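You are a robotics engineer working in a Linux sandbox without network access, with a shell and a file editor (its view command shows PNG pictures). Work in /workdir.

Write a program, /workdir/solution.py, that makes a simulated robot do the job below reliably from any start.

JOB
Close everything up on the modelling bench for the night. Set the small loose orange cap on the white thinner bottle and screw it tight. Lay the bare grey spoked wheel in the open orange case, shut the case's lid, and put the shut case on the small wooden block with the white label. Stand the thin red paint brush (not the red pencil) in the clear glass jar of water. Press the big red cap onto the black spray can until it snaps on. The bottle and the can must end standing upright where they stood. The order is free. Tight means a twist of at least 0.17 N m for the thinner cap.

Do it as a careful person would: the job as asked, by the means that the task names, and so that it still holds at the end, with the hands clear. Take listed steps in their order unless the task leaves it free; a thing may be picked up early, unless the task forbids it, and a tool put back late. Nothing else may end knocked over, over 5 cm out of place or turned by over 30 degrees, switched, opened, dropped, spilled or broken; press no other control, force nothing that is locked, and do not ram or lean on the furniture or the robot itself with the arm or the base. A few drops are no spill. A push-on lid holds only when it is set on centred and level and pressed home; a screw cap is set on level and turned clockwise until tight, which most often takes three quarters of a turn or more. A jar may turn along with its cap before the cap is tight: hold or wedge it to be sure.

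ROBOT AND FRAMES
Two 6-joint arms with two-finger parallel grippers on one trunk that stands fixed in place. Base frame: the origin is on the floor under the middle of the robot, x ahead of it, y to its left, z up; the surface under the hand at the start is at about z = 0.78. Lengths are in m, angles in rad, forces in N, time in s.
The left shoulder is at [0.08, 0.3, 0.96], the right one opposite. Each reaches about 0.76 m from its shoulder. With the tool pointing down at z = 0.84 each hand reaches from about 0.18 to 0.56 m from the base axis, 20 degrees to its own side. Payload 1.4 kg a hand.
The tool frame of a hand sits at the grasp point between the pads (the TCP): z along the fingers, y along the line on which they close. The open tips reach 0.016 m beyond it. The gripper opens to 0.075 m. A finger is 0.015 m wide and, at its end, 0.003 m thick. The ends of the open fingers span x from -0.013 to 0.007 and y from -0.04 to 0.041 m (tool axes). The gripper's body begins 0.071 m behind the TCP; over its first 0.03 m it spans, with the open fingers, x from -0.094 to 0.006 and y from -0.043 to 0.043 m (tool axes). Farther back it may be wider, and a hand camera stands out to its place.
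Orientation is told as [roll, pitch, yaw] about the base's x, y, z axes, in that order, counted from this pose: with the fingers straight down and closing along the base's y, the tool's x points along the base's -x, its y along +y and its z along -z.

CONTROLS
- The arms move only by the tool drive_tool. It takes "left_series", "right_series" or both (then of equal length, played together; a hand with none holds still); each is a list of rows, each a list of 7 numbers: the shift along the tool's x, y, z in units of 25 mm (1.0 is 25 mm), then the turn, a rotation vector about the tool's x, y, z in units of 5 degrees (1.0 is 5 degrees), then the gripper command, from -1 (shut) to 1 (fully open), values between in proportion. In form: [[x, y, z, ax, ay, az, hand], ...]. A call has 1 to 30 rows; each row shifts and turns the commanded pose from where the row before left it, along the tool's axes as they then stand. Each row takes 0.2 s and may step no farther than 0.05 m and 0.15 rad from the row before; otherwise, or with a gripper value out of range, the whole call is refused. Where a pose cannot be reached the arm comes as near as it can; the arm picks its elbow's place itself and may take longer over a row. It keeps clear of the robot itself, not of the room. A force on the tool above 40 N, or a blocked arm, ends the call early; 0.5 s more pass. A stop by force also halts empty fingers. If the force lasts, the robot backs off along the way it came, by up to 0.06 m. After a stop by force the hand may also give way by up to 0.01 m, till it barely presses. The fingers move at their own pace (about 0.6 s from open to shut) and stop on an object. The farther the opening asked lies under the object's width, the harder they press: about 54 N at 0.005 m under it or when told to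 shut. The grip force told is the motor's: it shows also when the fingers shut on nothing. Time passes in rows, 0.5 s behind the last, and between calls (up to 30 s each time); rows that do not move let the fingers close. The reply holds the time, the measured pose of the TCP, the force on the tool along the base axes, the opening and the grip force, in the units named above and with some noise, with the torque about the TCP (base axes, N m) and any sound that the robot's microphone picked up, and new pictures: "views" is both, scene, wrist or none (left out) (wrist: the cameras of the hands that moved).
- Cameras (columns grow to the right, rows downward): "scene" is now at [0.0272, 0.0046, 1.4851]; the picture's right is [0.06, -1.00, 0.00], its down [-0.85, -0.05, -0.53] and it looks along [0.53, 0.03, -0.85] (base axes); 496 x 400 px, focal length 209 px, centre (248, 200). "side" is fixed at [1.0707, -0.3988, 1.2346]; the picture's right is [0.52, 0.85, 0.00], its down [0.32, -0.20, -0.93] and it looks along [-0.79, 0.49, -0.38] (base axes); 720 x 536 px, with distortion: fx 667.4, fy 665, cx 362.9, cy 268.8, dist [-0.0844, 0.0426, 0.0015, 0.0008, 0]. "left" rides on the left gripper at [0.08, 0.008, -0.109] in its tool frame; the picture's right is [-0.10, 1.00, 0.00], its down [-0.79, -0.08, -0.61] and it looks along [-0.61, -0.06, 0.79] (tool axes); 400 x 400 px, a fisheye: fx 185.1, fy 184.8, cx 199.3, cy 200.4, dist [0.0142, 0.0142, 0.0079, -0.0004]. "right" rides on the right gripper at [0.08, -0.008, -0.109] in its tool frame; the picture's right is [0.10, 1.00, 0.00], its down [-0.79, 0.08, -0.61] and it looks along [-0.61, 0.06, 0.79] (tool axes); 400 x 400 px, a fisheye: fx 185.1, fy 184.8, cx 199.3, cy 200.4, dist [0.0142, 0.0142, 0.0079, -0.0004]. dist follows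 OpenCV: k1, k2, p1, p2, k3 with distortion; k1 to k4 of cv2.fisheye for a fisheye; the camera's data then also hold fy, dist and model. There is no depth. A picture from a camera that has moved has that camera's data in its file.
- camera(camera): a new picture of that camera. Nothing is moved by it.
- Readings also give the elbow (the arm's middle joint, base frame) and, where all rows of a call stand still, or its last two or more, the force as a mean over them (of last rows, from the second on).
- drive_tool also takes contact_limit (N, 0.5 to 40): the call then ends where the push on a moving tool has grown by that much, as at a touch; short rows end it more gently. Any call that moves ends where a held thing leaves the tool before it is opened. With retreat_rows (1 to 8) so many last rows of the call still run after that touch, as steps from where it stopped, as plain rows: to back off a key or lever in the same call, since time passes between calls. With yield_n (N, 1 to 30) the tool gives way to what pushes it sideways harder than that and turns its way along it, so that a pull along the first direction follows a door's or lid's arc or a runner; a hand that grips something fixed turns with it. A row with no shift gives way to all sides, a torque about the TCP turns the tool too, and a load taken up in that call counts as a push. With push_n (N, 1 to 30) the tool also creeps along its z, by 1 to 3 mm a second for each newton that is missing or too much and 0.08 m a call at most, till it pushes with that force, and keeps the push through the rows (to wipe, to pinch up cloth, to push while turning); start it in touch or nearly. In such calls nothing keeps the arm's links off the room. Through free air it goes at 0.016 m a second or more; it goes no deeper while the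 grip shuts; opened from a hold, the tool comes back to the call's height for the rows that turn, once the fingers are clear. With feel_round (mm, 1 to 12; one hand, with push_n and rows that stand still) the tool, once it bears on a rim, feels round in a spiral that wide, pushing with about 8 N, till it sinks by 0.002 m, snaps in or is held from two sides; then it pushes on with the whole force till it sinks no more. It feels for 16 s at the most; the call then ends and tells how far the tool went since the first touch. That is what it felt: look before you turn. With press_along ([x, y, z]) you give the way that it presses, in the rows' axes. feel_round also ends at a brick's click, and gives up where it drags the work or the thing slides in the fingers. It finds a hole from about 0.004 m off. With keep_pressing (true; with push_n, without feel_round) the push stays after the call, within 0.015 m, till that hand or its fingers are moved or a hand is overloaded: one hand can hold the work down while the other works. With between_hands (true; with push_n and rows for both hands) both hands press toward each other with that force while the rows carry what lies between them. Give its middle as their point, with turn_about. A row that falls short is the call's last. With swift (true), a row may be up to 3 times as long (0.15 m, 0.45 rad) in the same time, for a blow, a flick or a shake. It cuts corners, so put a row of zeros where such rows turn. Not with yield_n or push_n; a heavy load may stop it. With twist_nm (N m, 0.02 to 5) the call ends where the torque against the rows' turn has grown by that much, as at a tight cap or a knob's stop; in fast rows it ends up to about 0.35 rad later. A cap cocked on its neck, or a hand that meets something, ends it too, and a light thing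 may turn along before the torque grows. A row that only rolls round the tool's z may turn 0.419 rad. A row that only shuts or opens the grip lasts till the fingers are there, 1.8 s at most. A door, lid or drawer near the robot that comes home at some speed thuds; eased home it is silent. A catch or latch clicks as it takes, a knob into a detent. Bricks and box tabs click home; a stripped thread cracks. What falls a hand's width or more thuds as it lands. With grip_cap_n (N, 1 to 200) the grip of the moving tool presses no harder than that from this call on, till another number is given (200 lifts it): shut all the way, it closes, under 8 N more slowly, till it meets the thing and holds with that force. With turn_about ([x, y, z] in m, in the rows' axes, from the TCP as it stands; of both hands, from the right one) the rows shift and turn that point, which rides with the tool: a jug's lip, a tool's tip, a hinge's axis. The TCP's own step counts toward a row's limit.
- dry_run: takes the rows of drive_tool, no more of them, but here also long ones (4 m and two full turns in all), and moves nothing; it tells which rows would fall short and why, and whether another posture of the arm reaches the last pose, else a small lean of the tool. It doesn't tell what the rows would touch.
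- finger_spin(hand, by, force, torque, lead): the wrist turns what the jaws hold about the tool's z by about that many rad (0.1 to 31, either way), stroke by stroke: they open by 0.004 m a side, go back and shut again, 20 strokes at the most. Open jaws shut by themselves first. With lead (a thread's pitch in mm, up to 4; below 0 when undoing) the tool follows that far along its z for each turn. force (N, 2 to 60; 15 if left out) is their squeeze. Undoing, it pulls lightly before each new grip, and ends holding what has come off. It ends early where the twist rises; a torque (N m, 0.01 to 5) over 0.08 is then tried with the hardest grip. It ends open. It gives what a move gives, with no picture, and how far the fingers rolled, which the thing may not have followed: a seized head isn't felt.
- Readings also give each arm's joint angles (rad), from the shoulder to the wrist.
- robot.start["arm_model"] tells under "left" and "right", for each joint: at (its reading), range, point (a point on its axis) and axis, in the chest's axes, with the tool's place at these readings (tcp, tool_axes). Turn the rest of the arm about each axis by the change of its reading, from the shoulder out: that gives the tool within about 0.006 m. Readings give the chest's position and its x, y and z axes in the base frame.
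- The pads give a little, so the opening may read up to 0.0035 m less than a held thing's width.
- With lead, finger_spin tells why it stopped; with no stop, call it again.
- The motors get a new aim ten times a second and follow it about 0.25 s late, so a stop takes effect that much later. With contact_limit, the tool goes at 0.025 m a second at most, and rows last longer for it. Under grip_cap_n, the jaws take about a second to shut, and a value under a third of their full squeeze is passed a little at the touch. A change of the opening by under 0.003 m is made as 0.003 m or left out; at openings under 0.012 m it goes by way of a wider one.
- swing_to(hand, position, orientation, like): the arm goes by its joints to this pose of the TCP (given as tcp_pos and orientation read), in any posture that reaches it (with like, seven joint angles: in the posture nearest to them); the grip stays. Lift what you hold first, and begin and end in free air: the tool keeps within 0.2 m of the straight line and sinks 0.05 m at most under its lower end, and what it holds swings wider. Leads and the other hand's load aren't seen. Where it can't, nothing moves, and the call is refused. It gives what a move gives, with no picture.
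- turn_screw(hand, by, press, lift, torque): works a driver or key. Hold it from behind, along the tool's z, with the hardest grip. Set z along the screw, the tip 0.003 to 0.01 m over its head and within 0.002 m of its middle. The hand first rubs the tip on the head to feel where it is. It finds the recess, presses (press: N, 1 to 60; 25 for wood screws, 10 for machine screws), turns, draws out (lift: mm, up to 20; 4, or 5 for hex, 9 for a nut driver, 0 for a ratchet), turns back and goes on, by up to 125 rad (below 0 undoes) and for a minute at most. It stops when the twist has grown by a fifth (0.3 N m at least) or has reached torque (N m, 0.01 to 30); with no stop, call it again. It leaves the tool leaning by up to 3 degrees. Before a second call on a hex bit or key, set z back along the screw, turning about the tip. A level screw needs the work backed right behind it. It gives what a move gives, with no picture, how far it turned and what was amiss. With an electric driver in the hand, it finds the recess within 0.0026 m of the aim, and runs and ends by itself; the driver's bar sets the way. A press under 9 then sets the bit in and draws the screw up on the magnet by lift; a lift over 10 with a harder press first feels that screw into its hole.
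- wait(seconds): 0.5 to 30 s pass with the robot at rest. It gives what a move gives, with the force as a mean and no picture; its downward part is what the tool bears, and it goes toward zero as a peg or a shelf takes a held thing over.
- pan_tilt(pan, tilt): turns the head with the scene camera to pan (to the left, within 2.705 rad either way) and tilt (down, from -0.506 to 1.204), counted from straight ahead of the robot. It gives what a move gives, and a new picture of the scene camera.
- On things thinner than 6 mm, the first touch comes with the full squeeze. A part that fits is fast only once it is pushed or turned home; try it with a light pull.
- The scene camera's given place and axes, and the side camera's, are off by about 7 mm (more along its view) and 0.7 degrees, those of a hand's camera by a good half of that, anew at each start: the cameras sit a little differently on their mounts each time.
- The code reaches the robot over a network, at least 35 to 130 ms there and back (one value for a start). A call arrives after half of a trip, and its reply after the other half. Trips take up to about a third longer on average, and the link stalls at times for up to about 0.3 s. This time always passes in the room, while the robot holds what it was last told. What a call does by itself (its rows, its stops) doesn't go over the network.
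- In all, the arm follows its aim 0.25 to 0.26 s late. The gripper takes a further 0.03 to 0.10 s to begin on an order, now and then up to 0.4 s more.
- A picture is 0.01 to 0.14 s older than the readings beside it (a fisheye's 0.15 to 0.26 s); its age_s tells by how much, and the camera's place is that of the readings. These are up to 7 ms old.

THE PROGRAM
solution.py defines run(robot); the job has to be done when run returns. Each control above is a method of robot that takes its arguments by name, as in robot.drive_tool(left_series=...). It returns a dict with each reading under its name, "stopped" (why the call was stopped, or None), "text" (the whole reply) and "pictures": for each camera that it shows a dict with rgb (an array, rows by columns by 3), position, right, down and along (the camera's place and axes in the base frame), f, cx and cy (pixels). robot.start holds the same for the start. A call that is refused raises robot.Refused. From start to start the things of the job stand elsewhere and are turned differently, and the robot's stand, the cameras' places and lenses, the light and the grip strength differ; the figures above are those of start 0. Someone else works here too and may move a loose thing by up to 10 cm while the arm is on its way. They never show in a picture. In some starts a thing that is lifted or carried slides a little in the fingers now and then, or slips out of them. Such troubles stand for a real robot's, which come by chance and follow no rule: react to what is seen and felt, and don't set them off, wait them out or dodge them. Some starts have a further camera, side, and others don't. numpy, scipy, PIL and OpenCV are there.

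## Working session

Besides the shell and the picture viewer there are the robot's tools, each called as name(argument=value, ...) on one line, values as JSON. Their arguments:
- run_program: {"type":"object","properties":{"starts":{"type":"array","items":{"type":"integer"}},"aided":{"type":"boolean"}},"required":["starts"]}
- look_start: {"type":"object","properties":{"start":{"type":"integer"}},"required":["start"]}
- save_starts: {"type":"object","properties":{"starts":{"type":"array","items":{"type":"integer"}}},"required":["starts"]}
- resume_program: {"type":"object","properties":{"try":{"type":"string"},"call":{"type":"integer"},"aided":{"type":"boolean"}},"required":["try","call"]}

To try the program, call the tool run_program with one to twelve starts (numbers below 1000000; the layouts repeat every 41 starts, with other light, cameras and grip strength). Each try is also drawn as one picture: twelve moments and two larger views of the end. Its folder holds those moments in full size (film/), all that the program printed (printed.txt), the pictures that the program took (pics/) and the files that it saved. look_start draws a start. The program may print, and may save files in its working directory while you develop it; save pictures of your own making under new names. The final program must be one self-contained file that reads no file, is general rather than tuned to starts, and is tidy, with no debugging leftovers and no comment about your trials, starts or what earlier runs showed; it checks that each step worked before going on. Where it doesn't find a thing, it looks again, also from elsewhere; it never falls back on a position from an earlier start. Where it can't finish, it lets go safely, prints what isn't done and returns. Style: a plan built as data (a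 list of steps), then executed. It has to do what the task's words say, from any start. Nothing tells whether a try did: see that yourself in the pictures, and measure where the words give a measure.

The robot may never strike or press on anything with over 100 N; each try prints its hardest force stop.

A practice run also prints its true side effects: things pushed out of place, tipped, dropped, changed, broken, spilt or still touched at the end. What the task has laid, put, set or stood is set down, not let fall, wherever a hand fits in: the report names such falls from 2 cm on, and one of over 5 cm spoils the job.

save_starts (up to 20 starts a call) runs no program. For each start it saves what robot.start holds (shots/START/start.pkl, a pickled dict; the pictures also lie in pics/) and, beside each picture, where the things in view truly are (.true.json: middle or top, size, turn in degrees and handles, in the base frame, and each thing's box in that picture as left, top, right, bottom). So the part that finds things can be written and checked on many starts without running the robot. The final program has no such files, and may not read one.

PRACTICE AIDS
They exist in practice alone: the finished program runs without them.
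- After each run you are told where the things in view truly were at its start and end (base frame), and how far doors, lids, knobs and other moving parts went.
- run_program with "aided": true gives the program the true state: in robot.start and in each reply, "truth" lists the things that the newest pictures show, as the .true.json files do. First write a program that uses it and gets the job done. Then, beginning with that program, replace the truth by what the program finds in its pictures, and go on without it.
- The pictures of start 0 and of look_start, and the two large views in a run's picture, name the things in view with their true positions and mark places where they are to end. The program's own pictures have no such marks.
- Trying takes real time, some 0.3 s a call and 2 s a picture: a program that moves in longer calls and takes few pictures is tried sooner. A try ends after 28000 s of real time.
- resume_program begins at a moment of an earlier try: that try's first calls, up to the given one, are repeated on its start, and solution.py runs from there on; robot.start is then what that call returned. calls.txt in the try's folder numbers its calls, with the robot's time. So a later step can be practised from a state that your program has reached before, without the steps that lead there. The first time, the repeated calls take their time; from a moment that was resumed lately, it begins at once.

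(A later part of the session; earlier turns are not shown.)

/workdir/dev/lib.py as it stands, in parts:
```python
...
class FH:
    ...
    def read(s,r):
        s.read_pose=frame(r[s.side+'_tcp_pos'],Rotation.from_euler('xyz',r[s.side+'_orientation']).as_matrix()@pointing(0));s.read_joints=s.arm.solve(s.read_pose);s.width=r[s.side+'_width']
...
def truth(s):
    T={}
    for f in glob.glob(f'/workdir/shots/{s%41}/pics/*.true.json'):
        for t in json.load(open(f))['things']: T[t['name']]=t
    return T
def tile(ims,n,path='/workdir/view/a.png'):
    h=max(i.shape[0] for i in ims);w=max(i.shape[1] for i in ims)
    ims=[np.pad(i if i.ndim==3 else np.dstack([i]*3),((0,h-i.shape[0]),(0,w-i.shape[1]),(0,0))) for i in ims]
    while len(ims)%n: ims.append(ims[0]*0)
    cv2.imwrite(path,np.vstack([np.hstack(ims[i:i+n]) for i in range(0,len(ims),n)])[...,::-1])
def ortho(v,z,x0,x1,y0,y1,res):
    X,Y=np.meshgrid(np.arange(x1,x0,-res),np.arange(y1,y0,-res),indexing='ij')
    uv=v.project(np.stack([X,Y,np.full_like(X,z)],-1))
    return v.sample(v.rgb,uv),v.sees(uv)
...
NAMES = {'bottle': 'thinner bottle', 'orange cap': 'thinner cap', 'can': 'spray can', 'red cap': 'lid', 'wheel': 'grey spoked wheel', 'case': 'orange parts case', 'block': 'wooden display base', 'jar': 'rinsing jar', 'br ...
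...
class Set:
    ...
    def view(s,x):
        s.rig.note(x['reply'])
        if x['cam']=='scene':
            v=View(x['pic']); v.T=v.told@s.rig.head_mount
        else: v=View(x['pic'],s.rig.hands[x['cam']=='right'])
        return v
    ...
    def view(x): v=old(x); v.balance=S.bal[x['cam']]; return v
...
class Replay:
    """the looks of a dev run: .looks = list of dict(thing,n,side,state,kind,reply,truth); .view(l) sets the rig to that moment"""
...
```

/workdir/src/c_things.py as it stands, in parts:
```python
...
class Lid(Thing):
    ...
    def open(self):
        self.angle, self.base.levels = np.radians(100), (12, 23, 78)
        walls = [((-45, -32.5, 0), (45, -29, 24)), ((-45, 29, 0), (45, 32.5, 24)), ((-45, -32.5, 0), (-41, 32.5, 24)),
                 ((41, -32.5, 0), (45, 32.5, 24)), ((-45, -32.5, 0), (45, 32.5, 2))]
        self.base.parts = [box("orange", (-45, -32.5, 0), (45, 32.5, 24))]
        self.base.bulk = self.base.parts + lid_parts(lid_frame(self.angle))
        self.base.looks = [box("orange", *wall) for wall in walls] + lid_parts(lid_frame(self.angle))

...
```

```bash
cd /workdir; python3 dev/sum.py 029 2>&1 | cut -c1-420; awk '/===== stand/{f=1} f' runs/029_start72/log.txt | grep -v "l n2 p.*pic$\|r n" | cut -c1-260 | head -90
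```

```text
029_start54 cap z892 red z953 bottle 2 can 1 blk 0 jar 0 tw [0.2, 0.29, 0.35, 0.5] 4 gap [0.2] lid ['0.13'] brush ['0.58'] Fmax 12#240 {} stock
029_start58 cap z892 red z953 bottle 2 can 0 blk 0 jar 0 tw [0.14, 0.25, 0.31, 0.41] 4 gap [-2.8] lid ['0.03'] brush ['0.94'] Fmax 16#212 {} stock
029_start60 cap z892 red z953 bottle 6 can 1 blk 0 jar 0 tw [0.2, 0.29, 0.35, 0.49] 4 gap [0.6] lid ['0.34'] brush ['0.89'] Fmax 15#383 {'hwheel': 0.58} stock TROUBLE row 2 (row 2: the arm would meet the robot's body; short by 0.008 m and 0.017 rad) STOP row 3 (left): the held thing left the tool;    TROUBLE stopped in row 3 (left hand): the held thing left the tool; the commanded pose is now the measured one
029_start61 cap z892 red z953 bottle 4 can 0 blk 0 jar 0 tw [0.18, 0.26, 0.3, 0.48] 4 gap [-3.1] lid ['0.14'] brush ['0.79'] Fmax 15#262 {} stock TROUBLE the left hand does not get to the red cap
029_start62 cap z892 red z953 bottle 6 can 1 blk 0 jar 0 tw [0.19, 0.34, 0.53] 3 gap [-3.7] lid ['0.16'] brush ['0.40', '0.59'] Fmax 13#210 {'hwheel': 0.59, 'jar': 0.62} stock TROUBLE the brush does not stand in the jar
029_start65 cap z892 red z953 bottle 2 can 1 blk 0 jar 0 tw [0.21, 0.29, 0.3, 0.41] 4 gap [1.2] lid ['0.39'] brush ['0.92'] Fmax 14#205 {} stock
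029_start66 cap z892 red z953 bottle 11 can 0 blk 0 jar 0 tw [0.19, 0.3, 0.3, 0.41] 4 gap [-1.8] lid ['0.11'] brush ['0.91'] Fmax 15#223 {'wheel': 0.12, 'hwheel': 0.43} stock grey spoked  moved 60 @t125
029_start67 cap z892 red z953 bottle 7 can 1 blk 0 jar 0 tw [0.34, 0.3, 0.28, 0.43] 7 gap [-1.4] lid ['0.10'] brush ['0.93'] Fmax 16#255 {} stock TROUBLE the left hand does not get to the red cap
029_start68 cap z892 red z953 bottle 1 can 1 blk 0 jar 0 tw [0.15, 0.29, 0.29, 0.41] 4 gap [-1.2] lid ['0.10'] brush ['0.78'] Fmax 12#250 {} stock
029_start69 cap z892 red z953 bottle 5 can 0 blk 0 jar 0 tw [0.29, 0.31, 0.38, 0.55] 5 gap [0.3] lid ['0.29'] brush ['0.78'] Fmax 16#202 {} stock
029_start71 cap z892 red z953 bottle 2 can 1 blk 0 jar 0 tw [0.22, 0.28, 0.45] 3 gap [1.5] lid ['0.10'] brush ['0.78'] Fmax 14#184 {} stock
029_start72 cap z892 red z953 bottle 1 can 2 blk 0 jar 0 tw [0.21, 0.3, 0.42] 3 gap [-0.7] lid ['0.16'] brush ['0.15', '0.15'] Fmax 15#323 {'wheel': 0.1, 'brush': 0.29} stock grey spoked  moved 84 @t121 TROUBLE the wheel is not where it was TROUBLE no way to carry the brush TROUBLE the brush does not stand in the jar TROUBLE the brush does not stand in the jar
===== stand the brush in the jar
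plan brush 2.71 left q [   3.   10.  145.   18.   14. -115.] [ -3.  57.  63. -11.  46.  16.]
plan brush 1.06 left q [-24.  28. 113.  38.   1.  39.] [-43.  17. 130.  32.   1.  98.]
plan brush 1.06 left q [-24.  28. 113.  38.   1.  39.] [-43.  17. 130.  32.   1.  98.]
  #273 t559  l n19 p[351 195 846] F[ 0 -1  2] w29.1 g0   
      =  brush e[-1 -1 -1] yaw0 tilt0/0 sup 0.86/255 
  #275 t561  l n5 p[351 194 815] F[0 0 1] w29.1 g0   
  #276 t562  l n2 p[354 193 815] F[-2  1  1] w29.1 g0   
  #277 t564  l n2 p[357 192 816] F[-2  1  0] w29.1 g0   
      =  brush e[-1 -2 -1] yaw0 tilt0/0 sup 0.87/332 
  #279 t566  l n4 p[352 193 800] F[1 1 2] w29.1 g0   
  #280 t567  l n3 p[351 192 795] F[ 1 -1  4] w29.1 g0   
  #281 t569  l n3 p[353 192 795] F[ 2 -1  4] w3.5 g52   
  #282 t570  l n4 p[348 195 810] F[ 2 -1 -2] w3.5 g53   
      = held brush e[-1 -2  0] yaw0 tilt1/35 sup 0.96/182 0.95/181 
  #284 t572  l n3 p[349 194 845] F[ 1  0 -2] w3.5 g52   
   route 8 level
  #285 t576  l n16 p[301 132 827] F[ 4 -3 -2] w3.5 g52   
      = held brush e[-1 -2  1] yaw0 tilt0/36 sup 0.94/187 0.94/182 
  #287 t580  l n10 p[300 132 796] F[0 0 3] w3.5 g52   
  #288 t582  l n3 p[300 133 793] F[ 1 -1  2] w29.4 g0  thud 
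  #289 t584  l n7 p[299 135 844] F[ 1  0 -2] w29.4 g0   
      =  brush e[-182  -25  780] yaw47 tilt0/150 sup 0.15/202 0.34/103 moved 158
TROUBLE no way to carry the brush
  #291 t586  l n2 p[299 135 845] F[ 0  0 -2] w29.4 g0   
  #292 t588  l n3 p[299 134 845] F[ 1  0 -2] w44.5 g0   
  #293 t590  l n5 p[297 136 895] F[ 0  2 -2] w44.5 g0   
  #294 t593  l n16 p[362 377 958] F[-5  0 -2] w44.5 g0   
  #295 t597  l n15 p[ 249  580 1019] F[-1 -4 -3] w44.5 g0   
  #296 t600  l n10 p[ 340  328 1045] F[2 0 1] w44.5 g0   
  #298 t602  l n4 p[ 304  320 1055] F[1 2 3] w44.5 g0   
  #300 t605  l n6 p[ 466  283 1049] F[-6  3 -4] w44.5 g0   
  #302 t608  l n7 p[ 529  294 1076] F[ 5 -1  3] w44.5 g0   
  #304 t612  l n8 p[ 413  188 1064] F[-1 -1 -1] w44.5 g0   
  #306 t615  l n7 p[ 326  196 1045] F[-2  1 -3] w44.5 g0   
  #308 t621  l n23 p[ 248  578 1021] F[-1 -2 -2] w44.5 g0   
  #322 t647 pan_tilt    pic
   open lid 0.16/1610
   open lid 0.16/1610
STOCK 13 views 44s|red cap e[-3 -2 0] ON(1.08)|case e[-2 0 0] yaw1 ON(1.09)|can e[-3 -2 0] (0.91)|orange cap e[-1 2 2] ON(1.05)|wheel NONEON(0.97)|bottle e[-1 2 0] (1.60)|block e[-1 0 0] yaw1 (0.93)|brush NONE(0.07)|jar e[ 0 0 -3] (0.95)|
===== stand the brush in the jar
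      =  jar e[ 2  7 -2] tilt0/0 sup 0.47/144 moved 8
   standing brush 0.15 158
TROUBLE the brush does not stand in the jar
  #330 t700  l n11 p[ 358  320 1043] F[1 1 0] w44.5 g0   
  #332 t703  l n4 p[ 257  296 1056] F[1 1 4] w44.5 g0   
  #334 t706  l n8 p[ 419  296 1053] F[-5  2 -4] w44.5 g0   
  #336 t710  l n10 p[ 512  268 1077] F[ 0 -2  0] w44.5 g0   
  #338 t712  l n4 p[ 436  213 1066] F[ 0  0 -1] w44.5 g0   
  #340 t716  l n11 p[ 331  117 1046] F[ 1 -1  1] w44.5 g0   
  #342 t723  l n24 p[ 250  582 1022] F[4 3 2] w44.5 g0   
  #354 t746 pan_tilt    pic
   open lid 0.15/1400
   open lid 0.16/1402
STOCK 12 views 35s|red cap e[-3 -3 0] ON(1.08)|case e[-2 -1 0] yaw1 ON(1.08)|can e[-3 -3 0] (0.89)|orange cap e[-1 2 2] ON(1.05)|wheel NONEON(0.97)|bottle e[-1 2 0] (1.76)|block e[-2 -1 0] yaw1 (0.93)|brush NONE(0.57)|jar e[-1 0 -2] (0.94)|
===== stand the brush in the jar
      =  jar e[ 2  8 -1] tilt0/0 sup 0.47/144 moved 9
   standing brush 0.15 151
TROUBLE the brush does not stand in the jar
  #362 t799  l n11 p[ 333  312 1046] F[4 1 1] w44.5 g0   
  #364 t801  l n5 p[ 323  327 1057] F[2 0 2] w44.5 g0   
  #366 t804  l n6 p[ 456  294 1047] F[-6  4 -4] w44.5 g0   
  #368 t808  l n10 p[ 522  211 1073] F[ 5 -2  3] w44.5 g0   
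  #370 t811  l n5 p[ 392  188 1067] F[6 0 4] w44.5 g0   
  #372 t814  l n8 p[ 334  116 1041] F[-4  4 -4] w44.5 g0   
  #374 t820  l n22 p[ 250  584 1019] F[1 3 2] w44.5 g0   
  #388 t847 pan_tilt    pic
   open lid 0.16/1454
   open lid 0.16/1466
STOCK 13 views 42s|red cap e[-3 -1 0] ON(1.08)|case e[-2 0 0] yaw1 ON(1.09)|can e[-3 -1 0] (0.94)|orange cap e[-1 2 3] ON(1.05)|wheel NONEON(0.97)|bottle e[-1 2 1] (1.66)|block e[-2 0 0] yaw1 (0.89)|brush NONE(0.59)|jar e[-2 -1 -2] (0.97)|
CRASH le "solution.py", line 1785, in stand_brush
    return see_brush_standing(rig)
  File "solution.py", line 1820, in see_brush_standing
    check(fit.support > 0.45, "the brush does not stand in the jar")
    ~~~~~^^^^^^^^^^^^^^^^^^^^^^^^^^^^^^^^^^^^^^^^^^^^^^^^^^^^^^^^^^^
  File "solution.py", line 799, in check
    raise Trouble(complaint)
<run_path>.Trouble: the brush does not stand in the jar

During handling of the above exception, another exception occurred:

Traceback (most recent call last):
  File "solution.py", line 1999, in run
    _run(Proxy(robot))
    ~~~~^^^^^^^^^^^^^^
  File "solution.py", line 1919, in run
    rig.take_stock(rig.tour())
    ~~~~~~~~~~~~~~^^^^^^^^^^^^
  File "solution.py", line 1987, in take_stock
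    if ROBOT.stocks > 4: raise RuntimeError('too many troubles')
```

```bash
cd /workdir && cat > dev/t60.py <<'E'
exec(open('/workdir/dev/lib.py').read())
R=Replay('029_start72'); ims=[]
for p in R.pics:
    if p['n'] in (286,290): ims.append(R.view(p).rgb)
v=R.view([p for p in R.pics if p['side']=='scene'][0]); o,_=ortho(v,0.78,0.1,0.9,-0.6,0.6,0.002); ims.append(o.astype(np.uint8))
tile(ims,3)
for s in range(40):
    T=truth(s); 
    print(s,'%.2f'%T['lid']['centre'][0],'%.2f'%min(T[NAMES[n]]['centre'][0] for n in ('wheel','case','brush')),end=' | ')
E
python3 dev/t60.py
```

```text
0 0.55 0.32 | 1 0.50 0.29 | 2 0.50 0.35 | 3 0.50 0.32 | 4 0.50 0.31 | 5 0.50 0.25 | 6 0.50 0.28 | 7 0.55 0.31 | 8 0.55 0.33 | 9 0.50 0.30 | 10 0.50 0.31 | 11 0.50 0.32 | 12 0.50 0.30 | 13 0.50 0.32 | 14 0.50 0.26 | 15 0.45 0.24 | 16 0.50 0.33 | 17 0.45 0.27 | 18 0.50 0.27 | 19 0.50 0.26 | 20 0.50 0.30 | 21 0.50 0.29 | 22 0.50 0.29 | 23 0.45 0.24 | 24 0.50 0.28 | 25 0.50 0.30 | 26 0.50 0.29 | 27 0.55 0.32 | 28 0.55 0.33 | 29 0.45 0.25 | 30 0.50 0.28 | 31 0.60 0.36 | 32 0.50 0.28 | 33 0.50 0.31 | 34 0.50 0.30 | 35 0.50 0.28 | 36 0.55 0.32 | 37 0.50 0.34 | 38 0.50 0.33 | 39 0.55 0.33 | 
```

View /workdir/view/a.png

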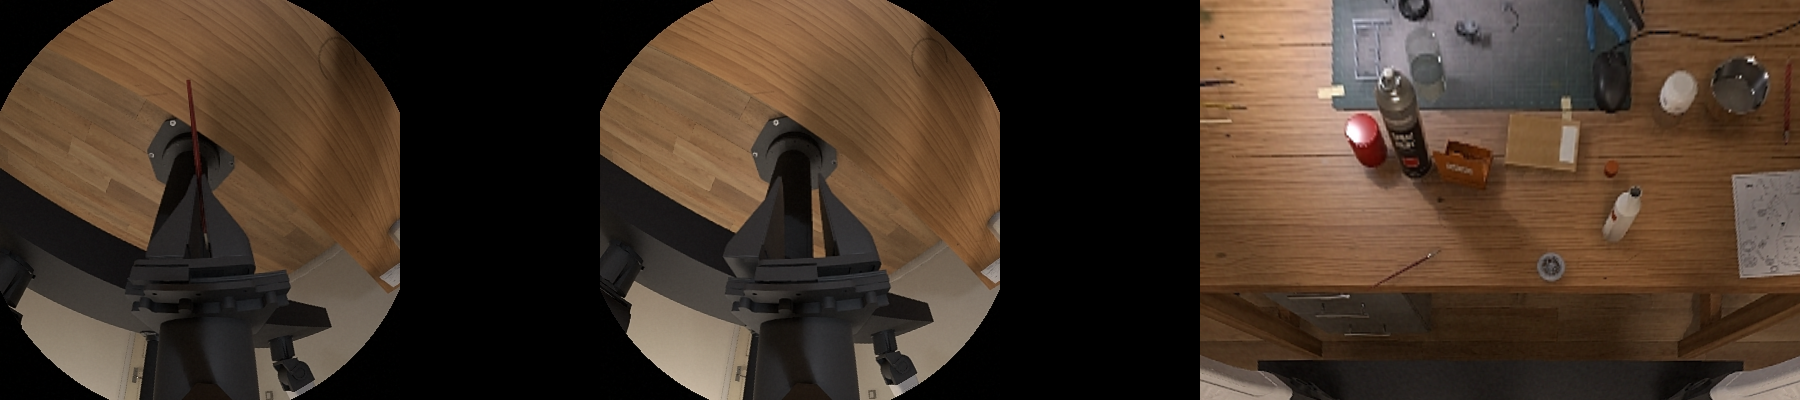

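```bash
cd /workdir && grep -n -B8 -A3 "TROUBLE" runs/029_start60/log.txt | cut -c1-200; grep -A1 "TROUBLE\|STOCK" runs/029_start60/log.txt | grep STOCK | cut -c1-330;  for s in 61 67; do echo == $s; awk '/===== press/{f=1} f' runs/029_start$s/log.txt | sed '/TROUBLE/q' | cut -c1-170 | tail -28; done
```

```text
110-  #77 t155  l n2 p[328 -75 836] F[ 1 -1 -2] w55.2 g51   pic
111-      = held wheel e[ 9 -5 -2] tilt1/5 sup 0.79/107 0.80/108 
112-      =  case e[-4 -5  0] yaw0 tilt0/0 sup 0.75/740 
113-  #78 t156  l n2 p[324 -76 836] F[ 2 -4 -1] w55.2 g51   
114-  #79 t157  l n2 p[324 -76 836] F[ 2 -4 -1] w55.2 g51   pic
115-      = held wheel e[ 8 -6 -2] tilt0/6 sup 0.77/110 0.76/110 
116-      =  case e[-5 -5  0] yaw1 tilt0/0 sup 0.76/740 
117-  #80 t158  l n10 p[324 -76 833] F[0 0 1] w55.2 g51  row 2 (row 2: the arm would meet the robot's body; short by 0.008 m and 0.017 rad) 
118:TROUBLE row 2 (row 2: the arm would meet the robot's body; short by 0.008 m and 0.017 rad)
119-  #81 t159  l n2 p[324 -76 833] F[ 0 -1  1] w55.2 g52   
120-  #82 t160  l n5 p[323 -74 879] F[ 0  4 -3] w55.2 g51   
121-   route 8 level
--
229-  #161 t346  l n5 p[352 -95 812] F[ 0 -1  1] w75.2 g0   
230-  #162 t347  l n2 p[352 -95 811] F[0 0 2] w75.2 g0   pic
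231-      =  case e[-2 -2  0] yaw0 tilt0/0 sup 0.78/401 
232-  #163 t348  l n3 p[352 -95 811] F[0 0 2] w64.4 g51   
233-  #164 t349  l n4 p[351 -93 819] F[ 1 -2 -3] w64.4 g51   
234-  #165 t350  l n2 p[351 -93 819] F[ 0 -1 -3] w64.4 g51   pic
235-      = held case e[-2 -3  1] yaw-0 tilt2/1 sup 0.72/404 0.72/404 
236-  #166 t352  l n3 p[352 -95 851] F[-1  0 -2] w0.0 g36 STOP row 3 (left): the held thing left the tool;   
237:TROUBLE stopped in row 3 (left hand): the held thing left the tool; the commanded pose is now the measured one
238-  #167 t353  l n2 p[352 -95 850] F[0 0 0] w0.0 g36   
239-  #168 t354  l n2 p[352 -95 850] F[0 0 0] w0.0 g36   
240-  #169 t355  l n3 p[352 -95 850] F[ 0  1 -1] w15.2 g0   
STOCK 19 views 47s|red cap e[-2 -1 -1] (1.09)|case e[-2 1 0] yaw-0 (1.15)|can e[-3 0 0] (1.23)|orange cap e[-3 1 0] (1.10)|wheel e[-3 1 1] (1.05)|bottle e[-3 1 0] (1.37)|block e[-2 1 -2] yaw0 (1.10)|brush e[-3 -1 -1] yaw0 (1.06)|jar e[-4 0 -3] (1.09)|lid open
STOCK 13 views 30s|red cap e[-2 -1 -1] (1.06)|case e[-3 1 0] yaw0 (1.10)|can e[-3 0 0] (1.21)|orange cap e[-2 1 -1] ON(1.09)|wheel e[-3 2 0] (1.04)|bottle e[-2 2 0] (1.49)|block e[-3 1 -2] yaw0 (1.12)|brush e[-3 -2 -2] yaw-0 (1.03)|jar e[-4 0 -3] (1.08)|lid open
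STOCK 13 views 30s|red cap e[-2 -1 -1] (1.09)|case e[-4 0 1] yaw0 (1.28)|can e[-3 0 0] (1.24)|orange cap e[-3 2 0] ON(1.11)|wheel NONEON(1.04)|bottle e[-3 2 1] (1.51)|block e[-2 1 -1] yaw-0 (1.05)|brush e[-3 -1 -2] yaw0 (1.10)|jar e[-5 -1 -2] (1.10)|
== 61
plan red cap 0.23 left q [-5. 34. 99. 29. 30. 62.] [-29.  14.  96.  34.  -1.   1.]
  #175 t356  l n22 p[498 218 875] F[0 0 2] w75.0 g0   
  #176 t357  l n2 p[498 218 875] F[0 0 2] w75.0 g0   pic
      =  red cap e[ 1 -3 -3] tilt0/0 sup 0.97/239 
  #177 t358  l n3 p[499 219 865] F[-1 -1  1] w75.0 g0   
  #178 t359  l n2 p[499 218 864] F[-2  0  0] w75.0 g0   
  #179 t360  l n2 p[500 218 865] F[0 0 1] w75.0 g0   
  #180 t361  l n2 p[500 218 865] F[-1 -1  1] w75.0 g0   
  #181 t362  l n2 p[500 218 865] F[-2  0  0] w75.0 g0   
  #182 t363  l n2 p[500 218 865] F[-1  0  0] w75.0 g0   pic
      =  red cap e[ 1 -2 -2] tilt0/0 sup 0.97/252 
  #183 t364  l n2 p[501 218 865] F[1 0 1] w75.0 g0   
  #184 t365  l n2 p[502 219 865] F[-1 -1  0] w75.0 g0   
  #185 t366  l n2 p[502 219 865] F[-4 -1 -1] w75.0 g0   
  #186 t367  l n2 p[504 219 866] F[-1 -1  0] w75.0 g0   
  #187 t368  l n2 p[504 219 866] F[0 0 0] w75.0 g0   pic
      =  red cap e[ 1 -2 -3] tilt0/0 sup 0.97/251 
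  #188 t369  l n2 p[503 218 866] F[-3  0  1] w75.0 g0   
  #189 t370  l n2 p[505 219 866] F[ 0 -1  1] w75.0 g0   
  #190 t371  l n2 p[505 218 866] F[-1  0  0] w75.0 g0   
  #191 t372  l n2 p[507 219 866] F[1 0 1] w75.0 g0   
  #192 t373  l n2 p[506 219 866] F[1 0 1] w75.0 g0   pic
      =  red cap e[ 1 -2 -3] tilt0/0 sup 0.97/252 
  #193 t374  l n3 p[507 218 866] F[-1  0  0] w75.0 g0   
  #194 t376  l n3 p[509 219 868] F[-2  1  0] w75.0 g0   
  #195 t377  l n3 p[510 217 869] F[1 0 2] w75.0 g0   
  #196 t378  l n3 p[510 219 869] F[1 0 1] w75.0 g0   
TROUBLE the left hand does not get to the red cap
== 67
plan red cap 0.74 left q [-4. 41. 88. 43. 33. 76.] [-15.  -9. 120.  36.   2.   7.]
  #176 t342  l n24 p[505 214 869] F[0 0 0] w74.6 g0   
  #177 t343  l n2 p[505 214 869] F[-1  0  1] w74.6 g0   pic
      =  red cap e[ 2 -1 -2] tilt0/0 sup 0.97/261 
  #178 t344  l n2 p[508 216 862] F[-2 -1  1] w74.6 g0   
  #179 t345  l n2 p[507 214 860] F[2 0 0] w74.6 g0   
  #180 t346  l n2 p[507 215 860] F[-1  0 -1] w74.6 g0   
  #181 t347  l n2 p[507 215 860] F[0 0 0] w74.6 g0   
  #182 t348  l n2 p[507 215 860] F[0 0 0] w74.6 g0   
  #183 t349  l n2 p[507 215 860] F[0 0 0] w74.6 g0   pic
      =  red cap e[ 2  1 -1] tilt0/0 sup 0.96/270 
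  #184 t350  l n2 p[505 217 860] F[-1  0  0] w74.6 g0   
  #185 t351  l n2 p[506 217 860] F[1 0 1] w74.6 g0   
  #186 t352  l n2 p[506 216 860] F[2 0 0] w74.6 g0   
  #187 t353  l n2 p[506 217 860] F[-2 -1  0] w74.6 g0   
  #188 t354  l n2 p[506 217 860] F[-1  0  0] w74.6 g0   pic
      =  red cap e[ 2  1 -2] tilt0/0 sup 0.96/267 
  #189 t355  l n2 p[506 217 859] F[4 0 0] w74.6 g0   
  #190 t356  l n2 p[503 217 859] F[-3  1 -1] w74.6 g0   
  #191 t357  l n2 p[505 217 859] F[-1 -1  1] w74.6 g0   
  #192 t358  l n2 p[506 217 860] F[-4  0 -1] w74.6 g0   
  #193 t359  l n2 p[506 217 860] F[-4  0 -1] w74.6 g0   pic
      =  red cap e[ 2  1 -2] tilt0/0 sup 0.96/266 
  #194 t360  l n2 p[506 217 861] F[-3  0 -1] w74.6 g0   
  #195 t361  l n2 p[506 217 861] F[-3 -1 -1] w74.6 g0   
  #196 t362  l n2 p[507 216 862] F[1 0 1] w74.6 g0   
  #197 t363  l n2 p[507 217 862] F[0 0 0] w74.6 g0   
TROUBLE the left hand does not get to the red cap
```

```bash
cd /workdir; wc -l src/*.py; cat dev/sub.py; cat dev/build.sh
```

```text
  139 src/a_geom.py
  246 src/b_view.py
  171 src/c_things.py
  219 src/c_u_sight.py
  492 src/d_hand.py
  554 src/e_jobs.py
  100 src/f_plan.py
 1921 total
def sub(path, old, new, n=1):
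    path='/workdir/src/'+path.removesuffix('.py')+'.py' if '/' not in path else path
    s=open(path).read(); assert s.count(old)>=1, (path, old[:60]); open(path,'w').write(s.replace(old,new) if n==0 else s.replace(old,new,n))
def cut(path, a, b, new=''):
    path='/workdir/src/'+path.removesuffix('.py')+'.py' if '/' not in path else path
    s=open(path).read(); i=s.index(a); j=s.index(b,i) if b else len(s); open(path,'w').write(s[:i]+new+s[j:])
#!/bin/bash
# build.sh dev: with the logging harness; build.sh: the final program, without its log lines
cd /workdir
if [ -n "$1" ]; then cat src/[a-z]_*.py dev/harness.py > solution.py; else cat src/[a-z]_*.py | grep -v '^ *log(' > solution.py; fi
python3 -c "import ast;ast.parse(open('/workdir/solution.py').read())"
```

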